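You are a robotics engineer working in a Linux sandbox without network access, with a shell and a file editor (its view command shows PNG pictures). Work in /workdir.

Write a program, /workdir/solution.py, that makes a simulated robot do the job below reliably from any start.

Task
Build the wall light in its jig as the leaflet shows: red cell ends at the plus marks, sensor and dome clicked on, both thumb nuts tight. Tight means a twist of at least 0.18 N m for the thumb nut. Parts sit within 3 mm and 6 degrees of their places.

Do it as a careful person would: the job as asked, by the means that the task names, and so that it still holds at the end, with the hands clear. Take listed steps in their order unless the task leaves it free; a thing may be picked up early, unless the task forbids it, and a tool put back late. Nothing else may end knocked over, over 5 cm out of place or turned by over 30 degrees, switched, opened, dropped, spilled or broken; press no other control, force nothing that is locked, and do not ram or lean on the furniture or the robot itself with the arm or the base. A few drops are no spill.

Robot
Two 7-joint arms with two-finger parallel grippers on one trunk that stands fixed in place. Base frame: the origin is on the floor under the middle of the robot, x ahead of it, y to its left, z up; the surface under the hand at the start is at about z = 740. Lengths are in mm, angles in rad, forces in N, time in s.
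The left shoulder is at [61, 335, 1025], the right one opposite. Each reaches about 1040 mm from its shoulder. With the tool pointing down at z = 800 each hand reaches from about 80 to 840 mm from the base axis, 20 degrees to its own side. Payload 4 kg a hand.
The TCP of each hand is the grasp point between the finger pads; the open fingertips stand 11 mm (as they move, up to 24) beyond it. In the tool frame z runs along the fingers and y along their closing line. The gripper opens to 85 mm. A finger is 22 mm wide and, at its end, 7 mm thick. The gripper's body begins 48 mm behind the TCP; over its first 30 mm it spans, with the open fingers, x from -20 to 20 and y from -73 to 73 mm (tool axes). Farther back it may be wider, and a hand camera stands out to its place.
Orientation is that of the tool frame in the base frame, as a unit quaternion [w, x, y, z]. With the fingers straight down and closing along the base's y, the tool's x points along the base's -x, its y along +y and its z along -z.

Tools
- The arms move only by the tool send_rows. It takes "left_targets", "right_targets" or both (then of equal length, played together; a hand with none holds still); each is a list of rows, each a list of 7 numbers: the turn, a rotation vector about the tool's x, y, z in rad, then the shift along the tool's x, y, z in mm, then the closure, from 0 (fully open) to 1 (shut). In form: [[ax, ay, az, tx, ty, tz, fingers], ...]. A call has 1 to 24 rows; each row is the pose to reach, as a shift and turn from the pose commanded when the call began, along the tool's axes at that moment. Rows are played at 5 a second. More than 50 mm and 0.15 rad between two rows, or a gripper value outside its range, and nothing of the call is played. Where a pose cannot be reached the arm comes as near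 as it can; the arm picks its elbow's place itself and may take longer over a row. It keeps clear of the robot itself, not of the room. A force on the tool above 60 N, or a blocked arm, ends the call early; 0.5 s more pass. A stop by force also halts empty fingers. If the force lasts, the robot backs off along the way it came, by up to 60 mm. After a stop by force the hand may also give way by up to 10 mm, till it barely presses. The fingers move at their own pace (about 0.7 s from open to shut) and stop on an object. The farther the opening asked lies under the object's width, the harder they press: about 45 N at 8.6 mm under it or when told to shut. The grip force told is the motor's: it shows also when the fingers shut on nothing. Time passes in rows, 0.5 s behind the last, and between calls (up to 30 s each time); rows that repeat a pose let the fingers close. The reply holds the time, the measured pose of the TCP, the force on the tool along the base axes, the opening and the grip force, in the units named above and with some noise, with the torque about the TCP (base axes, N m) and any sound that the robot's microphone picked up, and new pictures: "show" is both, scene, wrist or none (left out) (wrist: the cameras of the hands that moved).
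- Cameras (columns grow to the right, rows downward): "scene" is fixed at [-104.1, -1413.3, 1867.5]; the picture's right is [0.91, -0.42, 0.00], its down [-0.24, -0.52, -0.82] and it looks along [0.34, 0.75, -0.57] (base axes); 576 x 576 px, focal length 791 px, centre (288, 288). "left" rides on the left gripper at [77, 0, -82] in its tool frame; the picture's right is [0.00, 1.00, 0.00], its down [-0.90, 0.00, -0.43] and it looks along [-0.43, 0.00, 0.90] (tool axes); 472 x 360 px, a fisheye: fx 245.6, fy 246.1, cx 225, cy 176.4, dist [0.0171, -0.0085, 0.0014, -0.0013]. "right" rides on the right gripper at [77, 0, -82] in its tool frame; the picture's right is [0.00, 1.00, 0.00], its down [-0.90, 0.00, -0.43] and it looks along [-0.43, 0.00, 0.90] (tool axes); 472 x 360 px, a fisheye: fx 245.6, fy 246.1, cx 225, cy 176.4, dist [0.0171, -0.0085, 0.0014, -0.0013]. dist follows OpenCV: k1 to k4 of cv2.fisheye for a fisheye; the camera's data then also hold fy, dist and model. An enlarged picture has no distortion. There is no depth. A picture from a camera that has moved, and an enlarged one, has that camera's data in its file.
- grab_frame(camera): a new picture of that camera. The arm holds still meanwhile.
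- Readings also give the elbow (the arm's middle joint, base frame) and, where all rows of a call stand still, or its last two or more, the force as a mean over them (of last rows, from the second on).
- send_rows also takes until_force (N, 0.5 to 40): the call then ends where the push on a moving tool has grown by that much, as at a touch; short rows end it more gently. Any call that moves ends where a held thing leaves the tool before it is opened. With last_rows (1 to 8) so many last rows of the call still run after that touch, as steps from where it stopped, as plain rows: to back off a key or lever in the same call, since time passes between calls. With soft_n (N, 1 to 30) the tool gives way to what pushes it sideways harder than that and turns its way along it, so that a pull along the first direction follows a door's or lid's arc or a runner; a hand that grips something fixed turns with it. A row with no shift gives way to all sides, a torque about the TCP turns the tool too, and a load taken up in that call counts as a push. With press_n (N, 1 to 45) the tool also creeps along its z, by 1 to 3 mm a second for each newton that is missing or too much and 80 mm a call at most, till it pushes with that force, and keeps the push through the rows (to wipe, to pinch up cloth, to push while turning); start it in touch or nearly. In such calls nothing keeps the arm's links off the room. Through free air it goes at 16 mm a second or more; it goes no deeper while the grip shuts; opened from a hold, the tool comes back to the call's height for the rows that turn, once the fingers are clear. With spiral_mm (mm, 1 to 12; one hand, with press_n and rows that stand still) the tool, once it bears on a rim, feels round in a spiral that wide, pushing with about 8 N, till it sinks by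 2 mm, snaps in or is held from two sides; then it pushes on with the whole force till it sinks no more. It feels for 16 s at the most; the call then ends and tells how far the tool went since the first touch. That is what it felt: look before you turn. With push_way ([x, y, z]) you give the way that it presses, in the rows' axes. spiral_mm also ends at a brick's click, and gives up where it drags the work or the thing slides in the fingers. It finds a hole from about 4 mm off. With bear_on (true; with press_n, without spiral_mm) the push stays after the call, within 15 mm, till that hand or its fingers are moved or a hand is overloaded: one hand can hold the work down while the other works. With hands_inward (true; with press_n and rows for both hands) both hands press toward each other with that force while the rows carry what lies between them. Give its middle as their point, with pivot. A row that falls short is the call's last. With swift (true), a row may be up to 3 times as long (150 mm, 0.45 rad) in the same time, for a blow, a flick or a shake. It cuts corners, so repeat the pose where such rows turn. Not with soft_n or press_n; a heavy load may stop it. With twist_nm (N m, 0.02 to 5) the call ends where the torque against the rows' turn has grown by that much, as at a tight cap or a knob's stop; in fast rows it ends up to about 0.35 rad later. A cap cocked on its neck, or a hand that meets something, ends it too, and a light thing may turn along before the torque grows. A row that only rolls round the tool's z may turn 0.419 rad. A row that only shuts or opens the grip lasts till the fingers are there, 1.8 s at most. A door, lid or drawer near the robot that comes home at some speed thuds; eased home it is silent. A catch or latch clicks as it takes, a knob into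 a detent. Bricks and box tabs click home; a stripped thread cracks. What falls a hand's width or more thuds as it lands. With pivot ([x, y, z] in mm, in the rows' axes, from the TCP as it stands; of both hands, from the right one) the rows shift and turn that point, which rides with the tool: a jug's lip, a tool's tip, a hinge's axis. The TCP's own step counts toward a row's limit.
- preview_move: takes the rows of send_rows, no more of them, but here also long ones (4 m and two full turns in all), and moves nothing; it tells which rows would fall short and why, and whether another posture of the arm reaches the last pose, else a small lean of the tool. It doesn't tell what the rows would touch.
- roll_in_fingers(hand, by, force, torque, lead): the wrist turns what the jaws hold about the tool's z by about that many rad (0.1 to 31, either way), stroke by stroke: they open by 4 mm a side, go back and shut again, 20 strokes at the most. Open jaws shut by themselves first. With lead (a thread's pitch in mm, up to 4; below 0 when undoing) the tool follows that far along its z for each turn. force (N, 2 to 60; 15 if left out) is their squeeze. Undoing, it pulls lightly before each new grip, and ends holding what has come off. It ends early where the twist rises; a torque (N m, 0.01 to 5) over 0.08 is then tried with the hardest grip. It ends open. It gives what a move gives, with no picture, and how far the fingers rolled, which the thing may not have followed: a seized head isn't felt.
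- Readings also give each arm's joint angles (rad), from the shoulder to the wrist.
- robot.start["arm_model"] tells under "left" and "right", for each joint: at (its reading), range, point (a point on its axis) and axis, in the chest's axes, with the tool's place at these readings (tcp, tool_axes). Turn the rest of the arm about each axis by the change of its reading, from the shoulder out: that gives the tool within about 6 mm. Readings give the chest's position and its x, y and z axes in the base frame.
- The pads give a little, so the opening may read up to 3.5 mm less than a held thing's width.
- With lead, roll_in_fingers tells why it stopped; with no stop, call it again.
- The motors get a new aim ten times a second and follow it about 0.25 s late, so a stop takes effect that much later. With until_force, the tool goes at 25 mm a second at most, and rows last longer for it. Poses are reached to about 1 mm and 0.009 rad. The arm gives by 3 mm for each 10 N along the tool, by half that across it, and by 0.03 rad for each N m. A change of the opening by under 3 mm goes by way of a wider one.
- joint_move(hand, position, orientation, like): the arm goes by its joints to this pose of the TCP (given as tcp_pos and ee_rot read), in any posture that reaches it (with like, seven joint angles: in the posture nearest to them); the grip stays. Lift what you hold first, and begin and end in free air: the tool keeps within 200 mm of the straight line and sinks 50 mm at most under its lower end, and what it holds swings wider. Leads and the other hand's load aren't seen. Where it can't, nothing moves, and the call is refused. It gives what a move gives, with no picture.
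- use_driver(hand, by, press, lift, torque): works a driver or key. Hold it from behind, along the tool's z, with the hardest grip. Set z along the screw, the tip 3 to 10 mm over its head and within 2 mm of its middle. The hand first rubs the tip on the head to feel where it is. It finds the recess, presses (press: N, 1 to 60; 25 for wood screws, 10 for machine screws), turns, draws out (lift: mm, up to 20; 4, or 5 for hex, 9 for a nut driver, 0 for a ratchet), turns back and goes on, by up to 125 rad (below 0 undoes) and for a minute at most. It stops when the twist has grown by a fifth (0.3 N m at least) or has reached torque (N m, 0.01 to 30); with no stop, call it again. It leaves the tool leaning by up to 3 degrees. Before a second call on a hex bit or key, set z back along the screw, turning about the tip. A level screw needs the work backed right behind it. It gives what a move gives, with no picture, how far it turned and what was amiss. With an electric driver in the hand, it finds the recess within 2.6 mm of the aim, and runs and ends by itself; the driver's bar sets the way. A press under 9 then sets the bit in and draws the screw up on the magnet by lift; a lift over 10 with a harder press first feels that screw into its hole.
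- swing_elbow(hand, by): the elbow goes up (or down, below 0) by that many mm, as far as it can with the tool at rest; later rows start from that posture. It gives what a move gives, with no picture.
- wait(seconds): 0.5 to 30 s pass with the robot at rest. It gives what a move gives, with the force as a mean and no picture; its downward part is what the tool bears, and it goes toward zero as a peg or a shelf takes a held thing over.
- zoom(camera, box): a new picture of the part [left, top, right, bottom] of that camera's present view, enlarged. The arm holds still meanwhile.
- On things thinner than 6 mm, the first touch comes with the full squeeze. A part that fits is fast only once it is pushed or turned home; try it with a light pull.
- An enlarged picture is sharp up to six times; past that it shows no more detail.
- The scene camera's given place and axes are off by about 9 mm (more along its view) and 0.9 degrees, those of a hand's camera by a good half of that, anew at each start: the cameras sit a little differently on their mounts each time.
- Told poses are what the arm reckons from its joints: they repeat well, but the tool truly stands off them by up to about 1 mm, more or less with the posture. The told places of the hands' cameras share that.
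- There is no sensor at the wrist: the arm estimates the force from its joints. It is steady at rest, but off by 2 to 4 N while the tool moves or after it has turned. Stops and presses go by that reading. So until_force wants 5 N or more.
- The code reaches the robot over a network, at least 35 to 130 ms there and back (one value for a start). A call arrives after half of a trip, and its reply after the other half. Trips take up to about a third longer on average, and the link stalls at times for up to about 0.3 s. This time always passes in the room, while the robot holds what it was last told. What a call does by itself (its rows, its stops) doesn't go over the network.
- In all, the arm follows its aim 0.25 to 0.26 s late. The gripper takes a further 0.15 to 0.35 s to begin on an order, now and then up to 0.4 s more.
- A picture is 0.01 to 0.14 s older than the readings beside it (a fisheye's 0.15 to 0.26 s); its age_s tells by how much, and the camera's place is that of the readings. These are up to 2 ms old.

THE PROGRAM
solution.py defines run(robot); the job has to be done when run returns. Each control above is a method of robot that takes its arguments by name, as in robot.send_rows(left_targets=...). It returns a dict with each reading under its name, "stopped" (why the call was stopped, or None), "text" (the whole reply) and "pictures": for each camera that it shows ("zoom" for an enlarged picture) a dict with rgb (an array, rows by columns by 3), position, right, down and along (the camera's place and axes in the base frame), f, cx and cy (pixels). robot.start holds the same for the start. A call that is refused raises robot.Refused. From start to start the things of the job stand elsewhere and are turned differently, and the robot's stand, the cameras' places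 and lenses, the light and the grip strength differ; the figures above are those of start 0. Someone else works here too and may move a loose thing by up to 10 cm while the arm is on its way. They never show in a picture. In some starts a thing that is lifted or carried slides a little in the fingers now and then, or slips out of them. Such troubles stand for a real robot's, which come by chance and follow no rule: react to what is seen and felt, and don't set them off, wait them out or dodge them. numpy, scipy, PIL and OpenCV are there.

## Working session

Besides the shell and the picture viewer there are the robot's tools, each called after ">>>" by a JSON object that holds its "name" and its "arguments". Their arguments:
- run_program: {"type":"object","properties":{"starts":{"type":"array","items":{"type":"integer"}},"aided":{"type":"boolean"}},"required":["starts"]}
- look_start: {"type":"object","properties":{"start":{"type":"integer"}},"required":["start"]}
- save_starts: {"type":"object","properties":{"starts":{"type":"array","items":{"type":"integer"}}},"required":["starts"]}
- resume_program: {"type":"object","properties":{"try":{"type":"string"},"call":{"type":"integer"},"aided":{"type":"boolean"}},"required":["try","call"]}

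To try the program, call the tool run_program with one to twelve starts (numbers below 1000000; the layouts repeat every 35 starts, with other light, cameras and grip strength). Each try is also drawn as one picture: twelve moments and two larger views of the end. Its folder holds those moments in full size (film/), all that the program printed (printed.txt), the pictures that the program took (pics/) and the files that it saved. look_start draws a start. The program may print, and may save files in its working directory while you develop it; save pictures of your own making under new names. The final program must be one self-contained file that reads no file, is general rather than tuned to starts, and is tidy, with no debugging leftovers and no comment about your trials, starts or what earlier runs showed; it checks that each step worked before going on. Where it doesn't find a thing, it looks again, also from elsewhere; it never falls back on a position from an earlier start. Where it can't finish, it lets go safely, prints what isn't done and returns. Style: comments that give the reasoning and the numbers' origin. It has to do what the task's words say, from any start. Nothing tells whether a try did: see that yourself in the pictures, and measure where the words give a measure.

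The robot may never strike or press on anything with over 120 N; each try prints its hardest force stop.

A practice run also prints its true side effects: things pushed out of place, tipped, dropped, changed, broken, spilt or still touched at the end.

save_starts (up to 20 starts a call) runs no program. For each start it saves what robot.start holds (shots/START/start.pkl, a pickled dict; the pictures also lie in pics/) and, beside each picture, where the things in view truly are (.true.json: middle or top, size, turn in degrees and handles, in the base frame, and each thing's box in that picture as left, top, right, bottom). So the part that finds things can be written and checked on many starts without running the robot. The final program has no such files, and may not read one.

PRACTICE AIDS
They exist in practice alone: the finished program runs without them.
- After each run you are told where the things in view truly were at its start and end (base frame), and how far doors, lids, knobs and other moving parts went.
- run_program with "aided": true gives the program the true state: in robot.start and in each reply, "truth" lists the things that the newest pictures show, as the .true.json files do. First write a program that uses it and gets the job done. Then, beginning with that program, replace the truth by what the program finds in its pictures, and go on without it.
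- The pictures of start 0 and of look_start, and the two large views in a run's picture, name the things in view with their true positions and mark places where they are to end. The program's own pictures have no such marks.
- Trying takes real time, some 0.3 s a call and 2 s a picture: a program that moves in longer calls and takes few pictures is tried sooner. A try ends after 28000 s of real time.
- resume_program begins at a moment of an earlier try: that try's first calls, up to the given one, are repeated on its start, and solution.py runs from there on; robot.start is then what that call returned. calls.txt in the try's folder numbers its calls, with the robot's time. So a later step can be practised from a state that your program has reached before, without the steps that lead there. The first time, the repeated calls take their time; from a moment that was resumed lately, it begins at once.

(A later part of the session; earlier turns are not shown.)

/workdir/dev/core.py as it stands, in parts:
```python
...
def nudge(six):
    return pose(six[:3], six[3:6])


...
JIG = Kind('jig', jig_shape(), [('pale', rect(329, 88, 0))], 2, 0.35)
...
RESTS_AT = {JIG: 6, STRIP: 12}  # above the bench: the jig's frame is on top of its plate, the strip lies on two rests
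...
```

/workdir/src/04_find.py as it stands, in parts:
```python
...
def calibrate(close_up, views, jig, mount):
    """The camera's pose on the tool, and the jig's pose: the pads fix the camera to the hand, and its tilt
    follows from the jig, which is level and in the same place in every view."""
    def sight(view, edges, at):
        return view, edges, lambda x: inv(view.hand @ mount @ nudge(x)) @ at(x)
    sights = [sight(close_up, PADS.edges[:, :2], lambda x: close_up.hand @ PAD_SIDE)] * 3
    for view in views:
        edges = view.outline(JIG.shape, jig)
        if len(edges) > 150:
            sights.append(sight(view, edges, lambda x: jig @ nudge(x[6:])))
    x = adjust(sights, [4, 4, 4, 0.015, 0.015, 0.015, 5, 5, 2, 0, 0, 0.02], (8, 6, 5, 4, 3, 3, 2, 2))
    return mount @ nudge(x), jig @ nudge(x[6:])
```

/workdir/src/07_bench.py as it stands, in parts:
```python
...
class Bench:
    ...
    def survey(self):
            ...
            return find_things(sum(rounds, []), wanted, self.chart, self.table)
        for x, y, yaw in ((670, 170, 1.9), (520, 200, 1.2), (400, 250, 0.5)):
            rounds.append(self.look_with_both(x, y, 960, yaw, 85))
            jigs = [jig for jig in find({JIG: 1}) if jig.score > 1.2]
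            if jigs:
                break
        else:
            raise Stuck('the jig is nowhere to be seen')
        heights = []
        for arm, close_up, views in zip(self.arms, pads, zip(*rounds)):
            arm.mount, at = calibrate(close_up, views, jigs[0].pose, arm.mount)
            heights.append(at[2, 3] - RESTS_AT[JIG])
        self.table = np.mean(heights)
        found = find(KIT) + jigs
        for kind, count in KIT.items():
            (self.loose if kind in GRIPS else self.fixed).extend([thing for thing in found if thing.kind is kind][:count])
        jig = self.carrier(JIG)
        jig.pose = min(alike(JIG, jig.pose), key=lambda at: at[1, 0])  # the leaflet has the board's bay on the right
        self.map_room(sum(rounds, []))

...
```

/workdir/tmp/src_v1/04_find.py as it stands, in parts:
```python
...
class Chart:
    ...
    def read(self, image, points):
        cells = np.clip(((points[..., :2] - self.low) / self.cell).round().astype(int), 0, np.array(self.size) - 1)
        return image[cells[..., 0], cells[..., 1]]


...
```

```bash
cd /workdir; python - <<'E'
import re
p='src/07_bench.py'; s=open(p).read()
s=s.replace("""        heights = []
        for arm, close_up, views in zip(self.arms, pads, zip(*rounds)):
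            arm.mount, at = calibrate(close_up, views, jigs[0].pose, arm.mount)
            heights.append(at[2, 3] - RESTS_AT[JIG])
        self.table = np.mean(heights)
""","""        for arm, close_up, views in zip(self.arms, pads, zip(*rounds)):
            arm.mount = calibrate(close_up, views, jigs[0].pose, arm.mount)
""")
open(p,'w').write(s)
p='src/04_find.py'; s=open(p).read()
s=s.replace("""\"\"\"The camera's pose on the tool, and the jig's pose: the pads""","""\"\"\"The camera's pose on the tool: the pads""")
s=s.replace("    return mount @ nudge(x), jig @ nudge(x[6:])","    return mount @ nudge(x)")
open(p,'w').write(s)
E
cat dev/t10.py; cat dev/o.sh; cat dev/exp.py; cat dev/t.py; cat dev/sv.py; cat dev/build.py
```

```text
from t import *
for run in ('011_start14','011_start11','011_start6'):
    t0=time.time(); j=Job(Replay(run)); j.survey(); print(run,j.table,' '.join(f'{t.kind.name.split()[-1]}{t.score:.1f}' for t in j.fixed+j.loose),time.time()-t0)
    for step in STEPS:
        t0=time.time(); th,p,spots=j.choose(step); arm=p.arm; arm.aim=arm.pose=p.hand; arm.load,arm.held=th,p.held; arm.width=GRIPS[th.kind].width
        arm.joints[6]=-arm.sign*wrap(lean_and_yaw(p.hand)[1]-arm.bearing(p.hand))
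        seat=j.seat(step); c,hand=plan_setting(arm,th.kind,p.held,p.hand,spots or alike(th.kind,seat),j.relief(seat[:3,3],th)); t1=time.time()
        goal=raised(hand,GRIPS[th.kind].entry+20); P=plan_carry(arm,goal,j.relief(arm.pose[:3,3]/2+goal[:3,3]/2,th,700))
        d=[(norm(a[:3,3]-b[:3,3]),norm(turn_of(inv(a)@b))) for a,b in zip([p.hand]+P,P)]
        if run=='011_start14' or spots: print(f'{th.kind.name[-6:]} c={p.cost:.1f} {bool(spots)} {t1-t0:.1f}s {time.time()-t1:.1f}s',np.max(d,0).round(2),[int((h@p.held)[2,3]-740) for h in P])
        th.pose=seat; j.loose.remove(th); j.fixed.append(th)
#!/bin/bash
# o.sh run start... : print logs
r=$1; shift
for s in "$@"; do echo "== $s"; grep -v '^  File\|^    \|^$' /workdir/runs/${r}_start$s/out.txt | sed 's/: the force on the tool changed by as much as was asked; the commanded pose now lies on the row.s line, as far along as the tool got/ TOUCH/'; done
RESUME = ('014_start11', 17, 18, 2)
def _insert(self, arm, kind, hand):
    robot = self.robot; S = arm.side
    arm.move(raised(hand, GRIPS[kind].entry + 5))
    gap = arm.lower(hand, 7, past=2)
    def st(tag, r): _say(tag, 'z', (arm.pose[:3,3]-hand[:3,3]).round(2), 'yaw', round(yaw_of(arm.pose),3), 'F', arm.force, 'T', r[S+'_torque'], 'w', arm.width, r[S+'_grip_force'], 'q7', arm.joints[6], arm.elbow, r.get(S+" joints allow a turn about the tool's z of"))
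    def tr():
        r = robot.grab_frame(camera=S); _say([t for t in r['truth'] if 'nut' in t['name'] and t['centre'][2] > 780])
    tr()
    r = arm.set_opening(0); st('shut', r)
    r = arm.note(robot.roll_in_fingers(hand=S, by=6.3)); st('plain', r); tr()
    r = arm.note(robot.roll_in_fingers(hand=S, by=6.3, lead=0.9)); st('lead', r); tr()
    r = arm.note(robot.roll_in_fingers(hand=S, by=6.3, lead=0.9, force=8)); st('lead', r); tr()
    r = arm.note(robot.roll_in_fingers(hand=S, by=31, lead=0.9)); st('lead', r); tr()
    for t in (0.2, 0.27, 0.27, 0.4, 0.6, 0.9):
        r = arm.note(robot.roll_in_fingers(hand=S, by=2, torque=t, lead=0.9)); st(f'torque {t}', r); tr()
    arm.aim = arm.pose
Job.insert = _insert
import build
from core import *
import core, pickle, time, sys, json
from tools import log, truth, mont
np.set_printoptions(suppress=True, precision=3, linewidth=200)
S12=(0,1,3,6,9,10,13,18,23,26,27,32)
def oldview(d,m=None): return View(d,pose(d['tp'],d['tR']),d['w'],NOM if m is None else m)
def draw(v,items,scale=1,crop=None):
    im=cv2.resize(np.ascontiguousarray(v.rgb[:,:,::-1]).astype(np.uint8),None,fx=scale,fy=scale,interpolation=cv2.INTER_CUBIC)
    for k,(sh,at,*cov) in enumerate(items):
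        e=v.outline(sh,at,*cov)
        for u in (v.project(apply(at,e[:,0]))+.5)*scale-.5:
            if 0<=u[0]<im.shape[1]-1 and 0<=u[1]<im.shape[0]-1: im[int(round(u[1])),int(round(u[0]))]=[(255,0,255),(0,255,255),(0,0,255)][k%3]
    return im
NOM=pose([77,0,-82],Rotation.from_matrix(np.array([[0,1,0],[-.903,0,-.43],[-.43,0,.903]]).T).as_matrix())
def padfix(d): return mount_from_pads(oldview(d))
KINDS={k.name:k for k in KIT}
def vw(L,i,mount=None):
    d=L['views'][i]; return View(d['pic'],d['hand'],d['width'],d['mount'] if mount is None else mount)
def covers_of(f):
    j=Job.__new__(Job); j.fixed=[Thing(KINDS[n],p) for n,p in f['others']]; j.loose=[]; return j.covers(Thing(KINDS[f['kind']],f['guess']))
def showviews(run,ids,cols=4,scale=1,out='/workdir/tmp/m.png',marks=True):
    L=log(run); ims=[]
    for i in ids: ims.append(draw(vw(L,i),[(KINDS[f['kind']].shape,f['at'],covers_of(f)) for f in L['fits'] if f['view']==i and marks],scale))
    mont(ims,cols,out,1,[str(i) for i in ids])
class Replay:
    class Refused(Exception): pass
    def __init__(s,run): L=log(run); s.start=L['start']; s.calls=list(L['calls'])
    def __getattr__(s,n):
        def g(**k):
            m,_,r=s.calls.pop(0); assert m==n,(m,n); return r
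        return g
from t import *
a=sys.argv; ids=[]
for x in a[4:]:
    ids+=list(range(int(x.split('-')[0]),int(x.split('-')[-1])+1))
showviews(a[1],ids,int(a[2]),abs(float(a[3])),marks=float(a[3])>0)
"""usage: build.py [dev_file ...]  -> solution.py (core + dev files); always writes dev/core.py"""
import glob,sys
core=''.join(open(f).read() for f in sorted(glob.glob('/workdir/src/0*.py'))).rstrip()+'\n'
open('/workdir/dev/core.py','w').write(core)
if __name__=='__main__':
    open('/workdir/solution.py','w').write(core+''.join('\n\n'+open('/workdir/dev/'+f).read() for f in sys.argv[1:]))
```

```bash
cd /workdir/dev; python build.py hook.py; python t10.py 2>&1 | grep -v '^.* c='
```

```text
011_start14 740.0 jig2.0 rack1.8 case1.7 board2.2 cell1.9 cell1.9 cell1.8 strip2.2 sensor2.2 cup1.9 cup1.8 cup1.8 cup1.8 cup1.7 cup1.7 lens2.2 lens1.9 hood2.2 nut2.1 nut2.0 dome1.9 10.692468881607056
011_start11 740.0 jig2.0 rack2.0 case1.9 board1.0 cell1.9 cell1.9 cell1.8 strip2.3 sensor2.0 cup1.9 cup1.9 cup1.8 cup1.8 cup1.7 cup1.6 lens2.3 lens2.2 hood2.1 nut2.0 nut2.0 dome2.1 12.004415035247803
011_start6 740.0 jig2.1 rack1.9 case1.9 board2.0 cell2.0 cell1.8 cell1.8 strip2.2 sensor2.2 cup1.8 cup1.8 cup1.8 cup1.7 cup1.7 cup1.7 lens2.2 lens2.2 hood2.1 nut2.0 nut1.9 dome1.9 11.033671617507935
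```

>>> {"name": "run_program", "arguments": {"starts": [1,9,13,18], "aided": true}}

```text
start 1: the program ran to its end; ended at 798 s after 422 calls; force stops 0; side effects: none; picture: runs/017_start1/film.png
truly, at the start (base frame, mm): back case middle [629.0, 338.0, 771.0], turned -87.0 degrees; light hood middle [637.0, -39.0, 761.0], turned -95.0 degrees; lamp strip middle [715.0, 240.0, 755.0], turned -90.0 degrees; lithium cell middle [385.0, 444.0, 749.0], turned 107.0 degrees; lithium cell middle [316.0, 258.0, 749.0], turned 172.0 degrees; lithium cell middle [345.0, 336.0, 749.0], turned 9.0 degrees; driver board middle [439.0, 260.0, 749.0], turned 152.0 degrees; reflector cup middle [568.0, -259.0, 748.0], turned -174.0 degrees; reflector cup middle [457.0, 44.0, 748.0], turned -90.0 degrees; reflector cup middle [555.0, -106.0, 748.0], turned 55.0 degrees; reflector cup middle [777.0, -156.0, 748.0], turned -5.0 degrees; reflector cup middle [391.0, -318.0, 748.0], turned 175.0 degrees; reflector cup middle [325.0, -84.0, 748.0], turned -124.0 degrees; triple lens middle [862.0, -145.0, 745.0], turned 156.0 degrees; triple lens middle [486.0, -108.0, 745.0], turned -91.0 degrees; sensor block middle [771.0, 440.0, 749.0], turned -108.0 degrees
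truly, at the end (base frame, mm): back case middle [533.0, 141.0, 777.0], turned -90.0 degrees; light hood middle [410.0, 1.0, 761.0], turned -90.0 degrees; lamp strip middle [532.0, 141.0, 774.0], turned -90.0 degrees; driver board middle [533.0, 35.0, 759.0], turned 90.0 degrees; reflector cup middle [532.0, 175.0, 781.0], turned -80.0 degrees; triple lens middle [532.0, 207.0, 786.0], turned -90.0 degrees; triple lens middle [531.0, 76.0, 786.0], turned -90.0 degrees; sensor block middle [532.0, 141.0, 782.0], turned -90.0 degrees; sensor dome middle [592.0, -339.0, 749.0], turned 119.0 degrees; thumb nut middle [543.0, 543.0, 747.0], turned 137.0 degrees; thumb nut middle [746.0, -199.0, 747.0], turned 95.0 degrees; lower shell middle [513.0, -541.0, 751.0], turned -90.0 degrees; plug block middle [593.0, -470.0, 750.0], turned -90.0 degrees; torch battery middle [598.0, -540.0, 752.0], turned -90.0 degrees

start 9: the program ran to its end; ended at 390 s after 157 calls; force stops 0; side effects: none; picture: runs/017_start9/film.png
truly, at the start (base frame, mm): back case middle [811.0, 327.0, 771.0], turned 0.0 degrees; light hood middle [380.0, 82.0, 761.0], turned -99.0 degrees; lamp strip middle [717.0, 127.0, 755.0], turned -90.0 degrees; lithium cell middle [299.0, 345.0, 749.0], turned -166.0 degrees; lithium cell middle [448.0, 316.0, 752.0], turned 165.0 degrees; lithium cell middle [500.0, 231.0, 751.0], turned 145.0 degrees; driver board middle [775.0, 431.0, 749.0], turned -78.0 degrees; reflector cup middle [806.0, -274.0, 748.0], turned -56.0 degrees; reflector cup middle [533.0, -169.0, 748.0], turned -68.0 degrees; reflector cup middle [346.0, -151.0, 748.0], turned 150.0 degrees; reflector cup middle [440.0, -177.0, 748.0], turned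 5.0 degrees; reflector cup middle [647.0, 66.0, 748.0], turned 14.0 degrees; reflector cup middle [695.0, -314.0, 748.0], turned 94.0 degrees; triple lens middle [645.0, -168.0, 745.0], turned 25.0 degrees; triple lens middle [506.0, -315.0, 745.0], turned -157.0 degrees; sensor block middle [577.0, 338.0, 749.0], turned 152.0 degrees
truly, at the end (base frame, mm): back case middle [533.0, 40.0, 777.0], turned -90.0 degrees; light hood middle [380.0, 82.0, 761.0], turned -99.0 degrees; lamp strip middle [708.0, 113.0, 755.0], turned -83.0 degrees; lithium cell middle [533.0, 123.0, 759.0], turned -90.0 degrees; lithium cell middle [533.0, -15.0, 759.0], turned -90.0 degrees; lithium cell middle [533.0, 54.0, 759.0], turned -90.0 degrees; driver board middle [533.0, -64.0, 759.0], turned -90.0 degrees; reflector cup middle [801.0, -290.0, 748.0], turned -69.0 degrees; reflector cup middle [533.0, -169.0, 748.0], turned -68.0 degrees; reflector cup middle [346.0, -151.0, 748.0], turned 150.0 degrees; reflector cup middle [440.0, -177.0, 748.0], turned 5.0 degrees; reflector cup middle [647.0, 66.0, 748.0], turned 14.0 degrees; reflector cup middle [695.0, -314.0, 748.0], turned 94.0 degrees; triple lens middle [645.0, -168.0, 745.0], turned 25.0 degrees; triple lens middle [506.0, -315.0, 745.0], turned -157.0 degrees; sensor block middle [577.0, 338.0, 749.0], turned 152.0 degrees

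start 13: the program ran to its end; ended at 808 s after 267 calls; force stops 0; side effects: none; picture: runs/017_start13/film.png
truly, at the start (base frame, mm): back case middle [675.0, 263.0, 771.0], turned -91.0 degrees; light hood middle [685.0, -37.0, 761.0], turned -92.0 degrees; lamp strip middle [765.0, 190.0, 755.0], turned -90.0 degrees; lithium cell middle [504.0, 500.0, 749.0], turned -97.0 degrees; lithium cell middle [454.0, 269.0, 749.0], turned 28.0 degrees; lithium cell middle [558.0, 316.0, 753.0], turned 0.0 degrees; driver board middle [797.0, 426.0, 749.0], turned -75.0 degrees; reflector cup middle [625.0, -239.0, 748.0], turned 106.0 degrees; reflector cup middle [719.0, -214.0, 748.0], turned -95.0 degrees; reflector cup middle [557.0, -111.0, 748.0], turned 163.0 degrees; reflector cup middle [478.0, -41.0, 748.0], turned 65.0 degrees; reflector cup middle [516.0, -292.0, 748.0], turned -1.0 degrees; reflector cup middle [478.0, -210.0, 748.0], turned 62.0 degrees; triple lens middle [773.0, -21.0, 745.0], turned 109.0 degrees; triple lens middle [796.0, -226.0, 745.0], turned 40.0 degrees; sensor block middle [621.0, 566.0, 749.0], turned -66.0 degrees
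truly, at the end (base frame, mm): back case middle [582.0, 91.0, 777.0], turned -90.0 degrees; light hood middle [583.0, 91.0, 779.0], turned -90.0 degrees; lamp strip middle [582.0, 90.0, 774.0], turned -90.0 degrees; lithium cell middle [583.0, 35.0, 759.0], turned -90.0 degrees; lithium cell middle [583.0, 173.0, 759.0], turned -90.0 degrees; lithium cell middle [583.0, 104.0, 759.0], turned -90.0 degrees; driver board middle [582.0, -14.0, 759.0], turned -90.0 degrees; reflector cup middle [583.0, 56.0, 781.0], turned -95.0 degrees; reflector cup middle [583.0, 156.0, 781.0], turned 163.0 degrees; reflector cup middle [582.0, 186.0, 781.0], turned 65.0 degrees; triple lens middle [583.0, 25.0, 786.0], turned 90.0 degrees; triple lens middle [583.0, 155.0, 786.0], turned 90.0 degrees; sensor block middle [582.0, 90.0, 782.0], turned -90.0 degrees; sensor dome middle [583.0, 91.0, 805.0], turned -80.0 degrees; thumb nut middle [582.0, 218.0, 803.0], turned 20.0 degrees; thumb nut middle [582.0, -36.0, 803.0], turned 60.0 degrees

start 18: the program ran to its end; ended at 531 s after 175 calls; force stops 0; side effects: none; picture: runs/017_start18/film.png
truly, at the start (base frame, mm): back case middle [861.0, 332.0, 771.0], turned 75.0 degrees; light hood middle [739.0, -208.0, 761.0], turned -94.0 degrees; lamp strip middle [815.0, 40.0, 755.0], turned -90.0 degrees; lithium cell middle [459.0, 275.0, 749.0], turned -132.0 degrees; lithium cell middle [739.0, 94.0, 749.0], turned 40.0 degrees; lithium cell middle [514.0, 68.0, 749.0], turned -64.0 degrees; driver board middle [569.0, 321.0, 749.0], turned 47.0 degrees; reflector cup middle [507.0, -36.0, 748.0], turned -117.0 degrees; reflector cup middle [555.0, -336.0, 748.0], turned 111.0 degrees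; reflector cup middle [601.0, -553.0, 748.0], turned -12.0 degrees; reflector cup middle [745.0, -388.0, 748.0], turned 103.0 degrees; reflector cup middle [511.0, -86.0, 748.0], turned 170.0 degrees; reflector cup middle [879.0, -391.0, 748.0], turned -123.0 degrees; triple lens middle [635.0, -303.0, 745.0], turned 138.0 degrees; triple lens middle [456.0, -151.0, 745.0], turned -3.0 degrees; sensor block middle [728.0, 268.0, 749.0], turned -31.0 degrees
truly, at the end (base frame, mm): back case middle [897.0, 325.0, 771.0], turned 76.0 degrees; light hood middle [739.0, -208.0, 761.0], turned -94.0 degrees; lamp strip middle [815.0, 40.0, 755.0], turned -90.0 degrees; lithium cell middle [459.0, 275.0, 749.0], turned -132.0 degrees; lithium cell middle [739.0, 94.0, 749.0], turned 40.0 degrees; lithium cell middle [514.0, 68.0, 749.0], turned -64.0 degrees; driver board middle [569.0, 321.0, 749.0], turned 47.0 degrees; reflector cup middle [507.0, -36.0, 748.0], turned -117.0 degrees; reflector cup middle [555.0, -336.0, 748.0], turned 111.0 degrees; reflector cup middle [601.0, -553.0, 748.0], turned -12.0 degrees; reflector cup middle [745.0, -388.0, 748.0], turned 103.0 degrees; reflector cup middle [511.0, -86.0, 748.0], turned 170.0 degrees; reflector cup middle [879.0, -391.0, 748.0], turned -123.0 degrees; triple lens middle [635.0, -303.0, 745.0], turned 138.0 degrees; triple lens middle [456.0, -151.0, 745.0], turned -3.0 degrees; sensor block middle [728.0, 268.0, 749.0], turned -31.0 degrees
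```

```bash
cd /workdir/dev; for s in 1 9 13 18; do echo == $s; grep -E 'SURVEY|PRINT|EXAMINE|PUTDOWN|END|Error|sits=False|ok=False' ../runs/017_start$s/out.txt | cut -c1-420 | head -50; done
```

```text
== 1
[5 6] SURVEY 740.0 jig(532,141)2.0 rack(507,414)2.1 case(629,338)1.7 board(438,260)1.5 cell(385,443)2.0 cell(344,336)1.9 cell(317,258)1.9 strip(715,240)2.1 sensor(771,440)2.1 cup(324,-85)1.9 cup(554,-105)1.9 cup(390,-318)1.9 cup(457,45)1.7 cup(566,-258)1.7 cup(775,-155)1.6 lens(484,-108)2.3 lens(861,-144)1.8 hood(634,-40)2.0 nut(542,543)2.1 nut(745,-198)1.7 dome(592,-338)2.0
[82 142] SEAT lamp strip shows=True sits=False off=[0.73 0.88 2.84] [ 18 -10   1]
[97 165] PRINT Trying again: the sensor is not where it was seen.
[105 178] EXAMINE#0 v44 sensor [678. 432. 749.] -> [677.  432.8 748.8] tilt=0 m=1.24 cpu=6
[167 289] PRINT Trying again: the reflector cup does not show in its seat.
[177 302] EXAMINE#1 v68 reflector cup [534. 174. 772.] -> [535.3 165.2 783.2] tilt=12 m=1.13 cpu=2
[259 442] PRINT Trying again: the left arm did not arrive: stopped in row 7 (left hand): the held thing left the tool; the commanded pose is now the measured one.
[259 442] PUTDOWN [410.   0. 740.]
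[268 458] EXAMINE#2 v99 hood [619. -30. 748.] -> [629.5 -13.9 760.4] tilt=0 m=1.38 cpu=12
[296 506] INSERT hood ok=False calls=16
[315 528] INSERT hood ok=False calls=16
[315 528] PRINT Trying again: the hood does not go into its seat.
[315 528] PUTDOWN [410.   0. 740.]
[321 539] SEAT lens shows=True sits=False off=[1.86 0.11 2.1 ] [  2 -23   0]
[321 539] PRINT A lens has left its seat.
[327 545] EXAMINE#3 v111 lens [534.  78. 788.] -> [532.4  76.2 792.8] tilt=164 m=1.01 cpu=10
[335 563] EXAMINE#4 v115 lens [533. 140. 751.] -> [532.4 104.4 792.1] tilt=157 m=0.83 cpu=9
[341 578] EXAMINE#5 v118 lens [533. 140. 751.] -> [532.4 104.6 793.3] tilt=162 m=0.88 cpu=9
[347 594] EXAMINE#6 v121 lens [533. 140. 751.] -> [529.9 106.2 788.3] tilt=162 m=0.84 cpu=11
[353 612] EXAMINE#7 v124 lens [533. 140. 751.] -> [529.8 106.2 787.5] tilt=162 m=0.84 cpu=10
[359 629] EXAMINE#8 v127 lens [533. 140. 751.] -> [529.6 106.7 767.2] tilt=2 m=0.83 cpu=9
[364 646] PRINT Trying again: the lens does not show between the fingers as it should.
[372 656] EXAMINE#9 v132 lens [530. 107. 767.] -> [532.5  77.2 796.5] tilt=171 m=0.93 cpu=11
[378 673] EXAMINE#10 v135 lens [533. 140. 751.] -> [530.2 104.2 790.9] tilt=170 m=0.92 cpu=11
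[384 691] EXAMINE#11 v138 lens [533. 140. 751.] -> [530.  104.3 788.2] tilt=162 m=0.85 cpu=12
[390 709] EXAMINE#12 v141 lens [533. 140. 751.] -> [530.2 106.5 768.8] tilt=4 m=0.96 cpu=10
[395 727] PRINT Trying again: the lens does not show between the fingers as it should.
[403 736] EXAMINE#13 v146 lens [530. 107. 769.] -> [531.5 105.1 794.4] tilt=172 m=0.90 cpu=10
[409 752] EXAMINE#14 v149 lens [533. 140. 751.] -> [528.9 174.1 787.6] tilt=170 m=1.13 cpu=10
[415 768] EXAMINE#15 v152 lens [533. 140. 751.] -> [529.3 105.7 790.1] tilt=172 m=0.87 cpu=10
[421 785] EXAMINE#16 v155 lens [533. 140. 751.] -> [529.6 104.3 791.2] tilt=173 m=0.91 cpu=10
[421 785] PRINT Giving up: the lens would not go in place. Not done: lens, hood, dome, thumb nut, thumb nut
[422 798] END real 1407 cpu 201
== 9
[5 6] SURVEY 740.0 jig(532,40)2.0 rack(507,315)1.8 case(812,325)1.9 board(776,429)2.1 cell(448,316)1.9 cell(500,231)1.9 cell(299,345)1.8 strip(717,127)2.2 sensor(577,338)2.2 cup(532,-169)1.8 cup(695,-314)1.8 cup(346,-152)1.8 cup(806,-273)1.8 cup(647,66)1.7 cup(439,-178)1.7 lens(506,-315)2.2 lens(645,-168)2.2 hood(379,82)2.1 nut(706,444)2.1 nut(631,-272)2.0 dome(825,-210)1.8
[24 51] PUTDOWN [ 430. -100.  740.]
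[83 161] PRINT Trying again: the lamp strip is not where it was seen.
[91 173] EXAMINE#0 v36 lamp strip [708. 113. 755.] -> None cpu=14
[95 192] EXAMINE#1 v38 lamp strip [532. 115. 746.] -> None cpu=12
[99 209] EXAMINE#2 v40 lamp strip [532.  15. 746.] -> None cpu=9
[103 223] EXAMINE#3 v42 lamp strip [532. -85. 746.] -> None cpu=9
[111 247] EXAMINE#4 v46 lamp strip [786. 130. 748.] -> None cpu=12
[122 284] EXAMINE#5 v50 lamp strip [163. 215. 748.] -> None cpu=8
[130 306] EXAMINE#6 v53 lamp strip [164. 467. 748.] -> None cpu=12
[139 334] EXAMINE#7 v57 lamp strip [ 163. -367.  748.] -> None cpu=5
[150 358] EXAMINE#8 v61 lamp strip [ 507. -619.  748.] -> None cpu=12
[156 378] EXAMINE#9 v64 lamp strip [ 167. -623.  748.] -> None cpu=9
[156 378] PRINT Giving up: a lamp strip is nowhere to be seen. Not done: lamp strip, sensor, reflector cup, reflector cup, reflector cup, reflector cup, reflector cup, reflector cup, lens, lens, hood, dome, thumb nut, thumb nut
[157 390] END real 590 cpu 122
== 13
[5 6] SURVEY 740.0 jig(583,91)2.0 rack(557,365)1.9 case(674,264)1.9 board(796,426)2.1 cell(453,268)1.9 cell(503,499)1.8 cell(557,316)1.6 strip(765,191)2.2 sensor(620,565)1.9 cup(478,-210)2.0 cup(478,-41)1.9 cup(625,-239)1.9 cup(557,-111)1.8 cup(516,-292)1.8 cup(718,-214)1.8 lens(774,-20)2.2 lens(796,-226)2.2 hood(686,-36)2.2 nut(704,572)2.0 nut(624,-317)2.0 dome(564,-318)2.1
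[26 48] PUTDOWN [460.  50. 740.]
[265 802] PRINT The wall light is built.
[267 808] END real 1840 cpu 29
== 18
[5 7] SURVEY 740.0 jig(634,-60)2.0 rack(610,214)2.1 case(863,333)1.7 board(570,322)1.8 cell(741,93)1.9 cell(460,275)1.9 cell(515,69)1.9 strip(816,40)2.2 sensor(730,269)2.2 cup(508,-36)1.9 cup(555,-336)1.8 cup(513,-86)1.8 cup(878,-392)1.8 cup(744,-388)1.6 cup(600,-554)1.6 lens(456,-152)2.3 lens(634,-304)2.2 hood(739,-210)2.2 nut(648,357)2.0 nut(603,-445)2.0 dome(657,-413)1.9
[10 30] PRINT Trying again: the fingers closed to 45 mm where the back case was.
[18 43] EXAMINE#0 v13 back case [865. 332. 772.] -> [865.1 331.8 770.6] tilt=0 m=1.13 cpu=16
[22 68] PRINT Trying again: the fingers closed to 45 mm where the back case was.
[30 81] EXAMINE#1 v17 back case [867. 332. 772.] -> [867.7 331.3 770.6] tilt=0 m=1.26 cpu=17
[34 106] PRINT Trying again: the fingers closed to 45 mm where the back case was.
[42 117] EXAMINE#2 v21 back case [871. 331. 772.] -> [870.4 331.1 770.6] tilt=0 m=1.18 cpu=16
[46 142] PRINT Trying again: the fingers closed to 45 mm where the back case was.
[54 154] EXAMINE#3 v25 back case [874. 330. 772.] -> [873.8 330.6 770.6] tilt=0 m=1.21 cpu=15
[58 178] PRINT Trying again: the fingers closed to 45 mm where the back case was.
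[66 189] EXAMINE#4 v29 back case [876. 331. 771.] -> [876.3 330.4 770.6] tilt=0 m=1.21 cpu=15
[70 213] PRINT Trying again: the fingers closed to 45 mm where the back case was.
[78 224] EXAMINE#5 v33 back case [880. 330. 772.] -> [879.9 329.6 770.6] tilt=0 m=1.23 cpu=15
[82 248] PRINT Trying again: the fingers closed to 45 mm where the back case was.
[90 259] EXAMINE#6 v37 back case [882. 329. 771.] -> [882.8 329.1 770.6] tilt=0 m=1.17 cpu=16
[94 285] PRINT Trying again: the fingers closed to 45 mm where the back case was.
[102 296] EXAMINE#7 v41 back case [885. 329. 772.] -> [885.5 328.6 770.6] tilt=0 m=1.21 cpu=15
[106 320] PRINT Trying again: the fingers closed to 45 mm where the back case was.
[114 331] EXAMINE#8 v45 back case [888. 329. 771.] -> [887.9 328.5 770.6] tilt=0 m=1.23 cpu=16
[118 356] PRINT Trying again: the fingers closed to 45 mm where the back case was.
[126 367] EXAMINE#9 v49 back case [890. 328. 771.] -> [889.7 327.7 770.6] tilt=0 m=1.24 cpu=17
[130 392] PRINT Trying again: the fingers closed to 45 mm where the back case was.
[138 403] EXAMINE#10 v53 back case [891. 328. 771.] -> [892.  327.6 770.6] tilt=0 m=1.18 cpu=16
[142 429] PRINT Trying again: the fingers closed to 45 mm where the back case was.
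[150 439] EXAMINE#11 v57 back case [893. 328. 772.] -> [893.3 327.4 770.6] tilt=0 m=1.21 cpu=16
[154 464] PRINT Trying again: the fingers closed to 45 mm where the back case was.
[162 475] EXAMINE#12 v61 back case [896. 327. 772.] -> [895.8 326.6 770.6] tilt=0 m=1.23 cpu=16
[166 500] PRINT Trying again: the fingers closed to 46 mm where the back case was.
[174 511] EXAMINE#13 v65 back case [898. 327. 772.] -> [898.  326.2 770.6] tilt=0 m=1.24 cpu=16
[174 511] PRINT Giving up: the back case would not go in place. Not done: back case, driver board, cell, cell, cell, lamp strip, sensor, reflector cup, reflector cup, reflector cup, reflector cup, reflector cup, reflector cup, lens, lens, hood, dome, thumb nut, thumb nut
[175 531] END real 782 cpu 248
```

```bash
cd /workdir/dev; ./o.sh 017 1 | awk -F'[][ ]' '$2>=66 && $2<=200' | cut -c1-170
```

```text
[66 118]   lowered err=[ 0.2 -0.2 -1. ] [ 1  0 -2] F=[-1.7 -2.3  3.7]
[66 118] INSERT cell ok=True calls=2
[69 122]   fit#33 v30 back case m=1.79 d=[-0.07  0.32  0.66] [1 0 1] z=746.1
[69 122]   fit#34 v30 cell m=1.27 d=[-0.48  0.31  0.17] [ 0  9 -4] z=748.7
[69 122] SEAT cell shows=True sits=True off=[-0.22  0.24 -1.43] [ 0 11 -7]
[69 122] STEP 5 lamp strip
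[69 122] PICK lamp strip [715. 240. 755.] tilt=0 left cost=7.7 open=50 lean=[-13.  -0.   0.] yaw=90
[71 125]   fit#35 v31 lamp strip m=1.79 d=[-0.05 -0.56  0.33] [0 0 0] z=752.0
[72 128]   lowered err=[ 0.   0.1 -0. ] [-1  1  3] F=[-0.4 -0.5  1.6]
[74 130]   fit#36 v32 lamp strip m=1.72 d=[-0.56 -0.03 -0.26] [0 1 0] z=751.7
[74 130]   gripped w=39.2 dheld=[-0.63 -0.08 -0.52] [-1  0 -3] F=[-0.2 -0.6  1.9]
[77 134]   fit#37 v33 lamp strip m=1.80 d=[-0.03 -0.01 -0.07] [0 1 0] z=827.8
[77 134]   fit#38 v33 lamp strip m=1.81 d=[-0.05 -0.05 -0.13] [-8  3  0] z=827.8
[77 134]   hold d=[-0.03 -0.01 -0.07] [0 1 0]
[77 134]   fit#39 v34 back case m=1.53 d=[ 0.55 -0.51 -0.69] [ 0  0 -2] z=745.5
[79 139]    > send_rows {'until_force': 7} stopped in row 14 (left hand) TOUCH
[79 139]   lowered err=[-1.9 -0.3  5.5] [-3  1 -5] F=[-3.3  0.3  4.7]
[79 139] INSERT lamp strip ok=True calls=2
[82 142]   fit#40 v35 back case m=1.85 d=[-0.2   0.75 -0.67] [ 0  0 -3] z=744.8
[82 142]   fit#41 v35 lamp strip m=1.55 d=[ 1.32 -1.83 -3.29] [ 17 -12   3] z=772.6
[82 142] SEAT lamp strip shows=True sits=False off=[0.73 0.88 2.84] [ 18 -10   1]
[82 142] STEP 5 lamp strip
[82 142] PICK lamp strip [533. 141. 776.] tilt=1 left cost=0.4 open=58 lean=[-0. -0.  0.] yaw=90
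[84 144]   fit#42 v36 lamp strip m=1.58 d=[ 0.45 -0.18  0.2 ] [0 0 0] z=772.8
[85 148]   lowered err=[ 0.7 -0.1 -0.8] [ 2  0 -1] F=[ 0.2 -0.1 -0.3]
[87 149]   fit#43 v37 lamp strip m=1.24 d=[ 0.01 -0.   -0.27] [ 0 -1  2] z=772.5
[87 149]   gripped w=40.0 dheld=[ 0.12 -0.    0.28] [-1  0  2] F=[ 0.4  0.  -1.1]
[90 152]   fit#44 v38 lamp strip m=0.68 d=[ 0.66  0.37 -0.08] [  0   0 -10] z=825.9
[90 152]   fit#45 v38 lamp strip m=1.73 d=[-2.03 -0.1  -5.73] [-9  1 -1] z=820.2
[90 152]   hold d=[-2.03 -0.1  -5.73] [-9  1 -1]
[90 152]   fit#46 v39 back case m=1.55 d=[0.04 0.08 0.43] [0 0 0] z=745.2
[92 158]    > send_rows {'until_force': 7} stopped in row 14 (left hand) TOUCH
[92 158]   lowered err=[ 0.4 -0.4  0.4] [ 0 -3  1] F=[-1.6  1.4  2.5]
[92 158] INSERT lamp strip ok=True calls=2
[95 160]   fit#47 v40 back case m=2.14 d=[-0.  -0.2 -0.2] [0 0 0] z=745.0
[95 160]   fit#48 v40 lamp strip m=1.83 d=[-0.14  0.05 -0.44] [ 0  1 -1] z=770.2
[95 160] SEAT lamp strip shows=True sits=True off=[-0.57 -0.56  0.15] [-3  1 -1]
[95 160] STEP 6 sensor
[95 160] PICK sensor [771. 440. 749.] tilt=0 left cost=2.3 open=38 lean=[-0. -6.  0.] yaw=-21
[97 165]   fit#49 v41 sensor m=0.03 d=[-6.73 -7.3   0.02] [  0   0 556] z=740.3
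[97 165] PRINT Trying again: the sensor is not where it was seen.
[105 178] EXAMINE#0 v44 sensor [678. 432. 749.] -> [677.  432.8 748.8] tilt=0 m=1.24 cpu=6
[105 178] STEP 6 sensor
[105 178] PICK sensor [677. 433. 749.] tilt=0 left cost=0.6 open=38 lean=[-0. -0.  0.] yaw=-100
[107 187]   fit#50 v45 sensor m=1.72 d=[0.77 0.46 0.18] [0 0 2] z=740.2
[108 191]   lowered err=[-0.2 -0.4 -0.3] [3 0 3] F=[-0.7 -0.3 -0.1]
[110 192]   fit#51 v46 sensor m=1.37 d=[-0.35 -0.14 -0.13] [0 0 1] z=740.1
[110 192]   gripped w=20.0 dheld=[-0.68 -0.14  0.17] [ 0 -3 -3] F=[-0.7 -0.5  0. ]
[112 197]   fit#52 v47 sensor m=1.15 d=[-0.11 -0.08 -0.02] [ 0 -1 -2] z=794.8
[112 197]   fit#53 v47 sensor m=1.43 d=[ 0.05 -0.1  -0.37] [ -2 -57  -2] z=794.5
[112 197]   hold d=[ 0.05 -0.1  -0.37] [ -2 -57  -2]
[112 197]   fit#54 v47 lamp strip m=2.07 d=[-0.19  0.27  0.42] [ 0  0 -1] z=770.6
[114 200]    > send_rows {'until_force': 9} heard: snap / stopped in row 10 (left hand) TOUCH
[114 200]   lowered err=[-0.2 -0.5  0.5] [-1 -3  0] F=[-0.2 -2.1  1.2]
[114 200] INSERT sensor ok=True calls=2
[117 203]   fit#55 v48 lamp strip m=2.03 d=[0.68 0.08 0.1 ] [0 0 1] z=770.7
[117 203]   fit#56 v48 sensor m=1.49 d=[-0.3   0.16  1.09] [ -2 -29   0] z=773.8
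[117 203] SEAT sensor shows=True sits=True off=[0.88 0.08 1.47] [  3 -31  -1]
[117 203] STEP 7 reflector cup
[117 203] PICK reflector cup [457.  45. 748.] tilt=0 left cost=0.8 open=45 lean=[-0. -0.  0.] yaw=-30
[119 206]   fit#57 v49 reflector cup m=1.38 d=[ 1.52 -1.43 -0.67] [0 0 0] z=739.2
[120 210]   lowered err=[ 0.1 -0.  -0.2] [1 4 0] F=[ 1.6  0.4 -1.1]
[122 212]   fit#58 v50 reflector cup m=1.28 d=[ 0.01 -0.13 -0.16] [-1 -1  0] z=739.1
[122 212]   gripped w=26.8 dheld=[-0.02 -0.12 -0.15] [-1 -3  0] F=[ 1.8 -0.3 -2.5]
[124 214]   fit#59 v51 reflector cup m=1.26 d=[-0.03 -0.04  0.01] [0 1 0] z=797.5
[124 214]   fit#60 v51 reflector cup m=1.26 d=[-0.06 -0.06  0.  ] [-2  3  0] z=797.5
[124 214]   hold d=[-0.03 -0.04  0.01] [0 1 0]
[124 214]   fit#61 v51 lamp strip m=1.80 d=[-0.48  0.01 -0.01] [0 0 0] z=770.7
[126 218]   lowered err=[ 0.3 -0.2 -0.1] [ 1 -4  0] F=[-0.8  0.3  3.9]
[126 218] INSERT reflector cup ok=True calls=2
[129 220]   fit#62 v52 lamp strip m=1.64 d=[-0.14 -0.14  0.13] [0 0 1] z=770.8
[129 220]   fit#63 v52 reflector cup m=1.48 d=[ 0.03  0.02 -0.17] [1 3 0] z=772.0
[129 220] SEAT reflector cup shows=True sits=True off=[ 0.21  0.11 -0.38] [4 0 0]
[129 220] STEP 8 reflector cup
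[129 220] PICK reflector cup [ 554. -105.  747.] tilt=0 right cost=1.1 open=45 lean=[-0. -0.  0.] yaw=75
[132 228]   fit#64 v53 reflector cup m=1.42 d=[-0.57 -0.99  0.04] [0 0 0] z=739.2
[133 232]   lowered err=[0.8 0.  0.9] [-3 -2  1] F=[-0.4 -1.   0.6]
[135 233]   fit#65 v54 reflector cup m=1.04 d=[-0.68 -0.03  0.47] [1 2 0] z=739.7
[135 233]   gripped w=26.8 dheld=[-0.85 -0.   -0.56] [ 4 -1 -1] F=[-0.2 -0.5  0.3]
[137 237]   fit#66 v55 reflector cup m=1.39 d=[0.13 0.13 0.04] [ 1 -1  0] z=798.8
[137 237]   fit#67 v55 reflector cup m=1.40 d=[0.26 0.21 0.18] [ 8 -3  0] z=799.0
[137 237]   hold d=[0.13 0.13 0.04] [ 1 -1  0]
[137 237]   fit#68 v55 lamp strip m=1.83 d=[ 0.98 -0.25 -0.21] [0 0 2] z=770.6
[139 241]   lowered err=[ 0.  -0.1 -0.6] [0 2 0] F=[-0.2 -0.7  1.9]
[139 241] INSERT reflector cup ok=True calls=2
[142 244]   fit#69 v56 lamp strip m=2.14 d=[ 0.03  0.07 -0.04] [0 0 0] z=770.6
[142 244]   fit#70 v56 reflector cup m=1.51 d=[ 0.25 -0.1   0.32] [-1  7  0] z=771.9
[142 244] SEAT reflector cup shows=True sits=True off=[ 0.14 -0.17 -0.21] [1 8 0]
[142 244] STEP 9 reflector cup
[142 244] PICK reflector cup [ 566. -258.  747.] tilt=0 right cost=1.3 open=45 lean=[-0. -0.  0.] yaw=75
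[144 248]   fit#71 v57 reflector cup m=1.49 d=[-0.18 -1.61  0.11] [0 0 0] z=739.2
[145 251]   lowered err=[0.3 0.1 0.2] [-4 -2  1] F=[0.3 0.8 0.5]
[147 253]   fit#72 v58 reflector cup m=1.28 d=[-0.28  0.04 -0.04] [ 0 -2  0] z=739.2
[147 253]   gripped w=26.0 dheld=[-0.34  0.07 -0.28] [ 3 -5 -1] F=[0.  0.7 0.1]
[149 259]   fit#73 v59 reflector cup m=1.18 d=[-0.52  0.03  0.28] [0 1 0] z=797.9
[149 259]   fit#74 v59 reflector cup m=1.44 d=[-0.13 -0.02  0.9 ] [-3  5  0] z=798.6
[149 259]   hold d=[-0.13 -0.02  0.9 ] [-3  5  0]
[149 259]   fit#75 v59 lamp strip m=1.61 d=[-0.14  0.26 -0.34] [0 0 1] z=770.2
[151 262]   lowered err=[0.2 0.5 0. ] [ 0 -3  0] F=[ 0.8 -0.7  2.9]
[151 262] INSERT reflector cup ok=True calls=2
[154 265]   fit#76 v60 lamp strip m=2.06 d=[0.15 0.02 0.  ] [ 0  0 -1] z=770.2
[154 265]   fit#77 v60 reflector cup m=1.40 d=[0.22 0.19 0.27] [1 1 0] z=772.1
[154 265] SEAT reflector cup shows=True sits=True off=[ 0.67 -0.03  0.31] [-2  1  0]
[154 265] STEP 10 reflector cup
[154 265] PICK reflector cup [324. -85. 748.] tilt=0 left cost=2.0 open=45 lean=[-0. -0.  0.] yaw=-75
[157 273]   fit#78 v61 reflector cup m=1.35 d=[-0.19  1.58 -0.53] [0 0 0] z=739.4
[158 277]   lowered err=[-0.1  0.3  0.1] [-1  1 -1] F=[-0.5 -0.7  1.4]
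[160 278]   fit#79 v62 reflector cup m=1.29 d=[ 0.12 -0.14 -0.  ] [-1  0  0] z=739.4
[160 278]   gripped w=26.8 dheld=[ 0.26 -0.14 -0.28] [-1 -1  1] F=[-0.7 -1.7  1.3]
[162 283]   fit#80 v63 reflector cup m=1.30 d=[-0.    0.02 -0.06] [0 0 0] z=797.1
[162 283]   fit#81 v63 reflector cup m=1.31 d=[-0.11  0.   -0.18] [-2  2  0] z=797.0
[162 283]   hold d=[-0.    0.02 -0.06] [0 0 0]
[162 283]   fit#82 v63 lamp strip m=1.84 d=[-0.31 -0.23  0.28] [ 0  0 -3] z=770.5
[164 286]   lowered err=[0.1 0.2 0.1] [0 1 0] F=[0.9 1.2 6. ]
[164 286] INSERT reflector cup ok=True calls=2
[167 289]   fit#83 v64 lamp strip m=1.98 d=[0.23 0.41 0.5 ] [ 0  0 -1] z=771.0
[167 289]   fit#84 v64 reflector cup m=0.25 d=[ 1.46 -1.55 -0.38] [8 7 0] z=771.8
[167 289] SEAT reflector cup shows=False sits=True off=[ 1.64 -1.17 -0.77] [7 6 0]
[167 289] PRINT Trying again: the reflector cup does not show in its seat.
[177 302] EXAMINE#1 v68 reflector cup [534. 174. 772.] -> [535.3 165.2 783.2] tilt=12 m=1.13 cpu=2
[177 302] STEP 10 reflector cup
[177 302] PICK reflector cup [535. 165. 783.] tilt=12 left cost=0.8 open=45 lean=[-0. -0.  0.] yaw=73
[179 309]   elbow [ 234.1    8.  1232.9] -> [ 271.1  141.1 1337. ]
[180 309]   fit#85 v69 reflector cup m=1.41 d=[0.84 0.03 0.5 ] [ 63 -15   6] z=776.0
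[181 312]   lowered err=[ 0.2  0.  -0.8] [-1 -3  1] F=[-1.6 -0.5  2.1]
[183 314]   fit#86 v70 reflector cup m=1.03 d=[ 0.05 -0.19  0.08] [0 4 0] z=776.1
[183 314]   gripped w=26.8 dheld=[ 0.21 -0.16  0.72] [ 2  4 -2] F=[-0.9 -0.4  1.7]
[185 316]   fit#87 v71 reflector cup m=1.16 d=[ 0.    0.04 -0.05] [0 2 0] z=797.7
[185 316]   fit#88 v71 reflector cup m=1.31 d=[-0.54  0.06 -0.47] [-1 16  0] z=797.3
[185 316]   hold d=[-0.54  0.06 -0.47] [-1 16  0]
[185 316]   fit#89 v71 lamp strip m=1.74 d=[ 0.37  0.64 -0.46] [0 0 3] z=770.5
[187 319]   lowered err=[ 0.2 -0.3 -0. ] [-1 -4  0] F=[-1.1  1.6  4.6]
[187 319] INSERT reflector cup ok=True calls=2
[190 322]   fit#90 v72 lamp strip m=1.71 d=[-0.05 -0.23 -0.17] [ 0  0 -1] z=770.4
[190 322]   fit#91 v72 reflector cup m=1.48 d=[ 0.34 -0.25  0.14] [0 5 0] z=772.2
[190 322] SEAT reflector cup shows=True sits=True off=[ 0.09 -0.39  0.28] [-4  4  0]
[190 322] STEP 11 reflector cup
[192 324]   fit#92 v73 lamp strip m=2.36 d=[ 0.13 -0.09  0.09] [0 0 0] z=770.4
[192 324]   fit#93 v73 reflector cup m=1.47 d=[-1.77  0.17 -0.27] [-3 -5  0] z=771.8
[192 324] SEAT reflector cup shows=True sits=True off=[-0.19 -0.31 -0.29] [ 1 -5  0]
[194 326]   fit#94 v74 lamp strip m=2.66 d=[-0.    0.06  0.12] [0 0 1] z=770.6
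[194 326]   fit#95 v74 reflector cup m=1.52 d=[-0.54  1.04 -0.18] [-6  5  0] z=771.8
[194 326] SEAT reflector cup shows=True sits=True off=[-0.54 -0.09 -0.39] [-5 13  0]
[196 328]   fit#96 v75 lamp strip m=2.11 d=[-0.17  0.08  0.05] [0 0 0] z=770.6
[196 328]   fit#97 v75 reflector cup m=1.52 d=[-0.56  0.76 -0.04] [-3  7  0] z=772.1
[196 328] SEAT reflector cup shows=True sits=True off=[ 0.09  0.04 -0.13] [-6  8  0]
[198 330]   fit#98 v76 lamp strip m=1.78 d=[ 0.19  0.01 -0.14] [ 0  0 -1] z=770.5
[198 330]   fit#99 v76 reflector cup m=1.50 d=[0.19 0.08 0.24] [ 1 -4  0] z=772.5
[198 330] SEAT reflector cup shows=True sits=True off=[ 0.16 -0.38  0.4 ] [-3  0  0]
[198 330] STEP 11 reflector cup
[198 330] PICK reflector cup [ 390. -318.  747.] tilt=0 right cost=4.0 open=45 lean=[-0. -6.  0.] yaw=135
```

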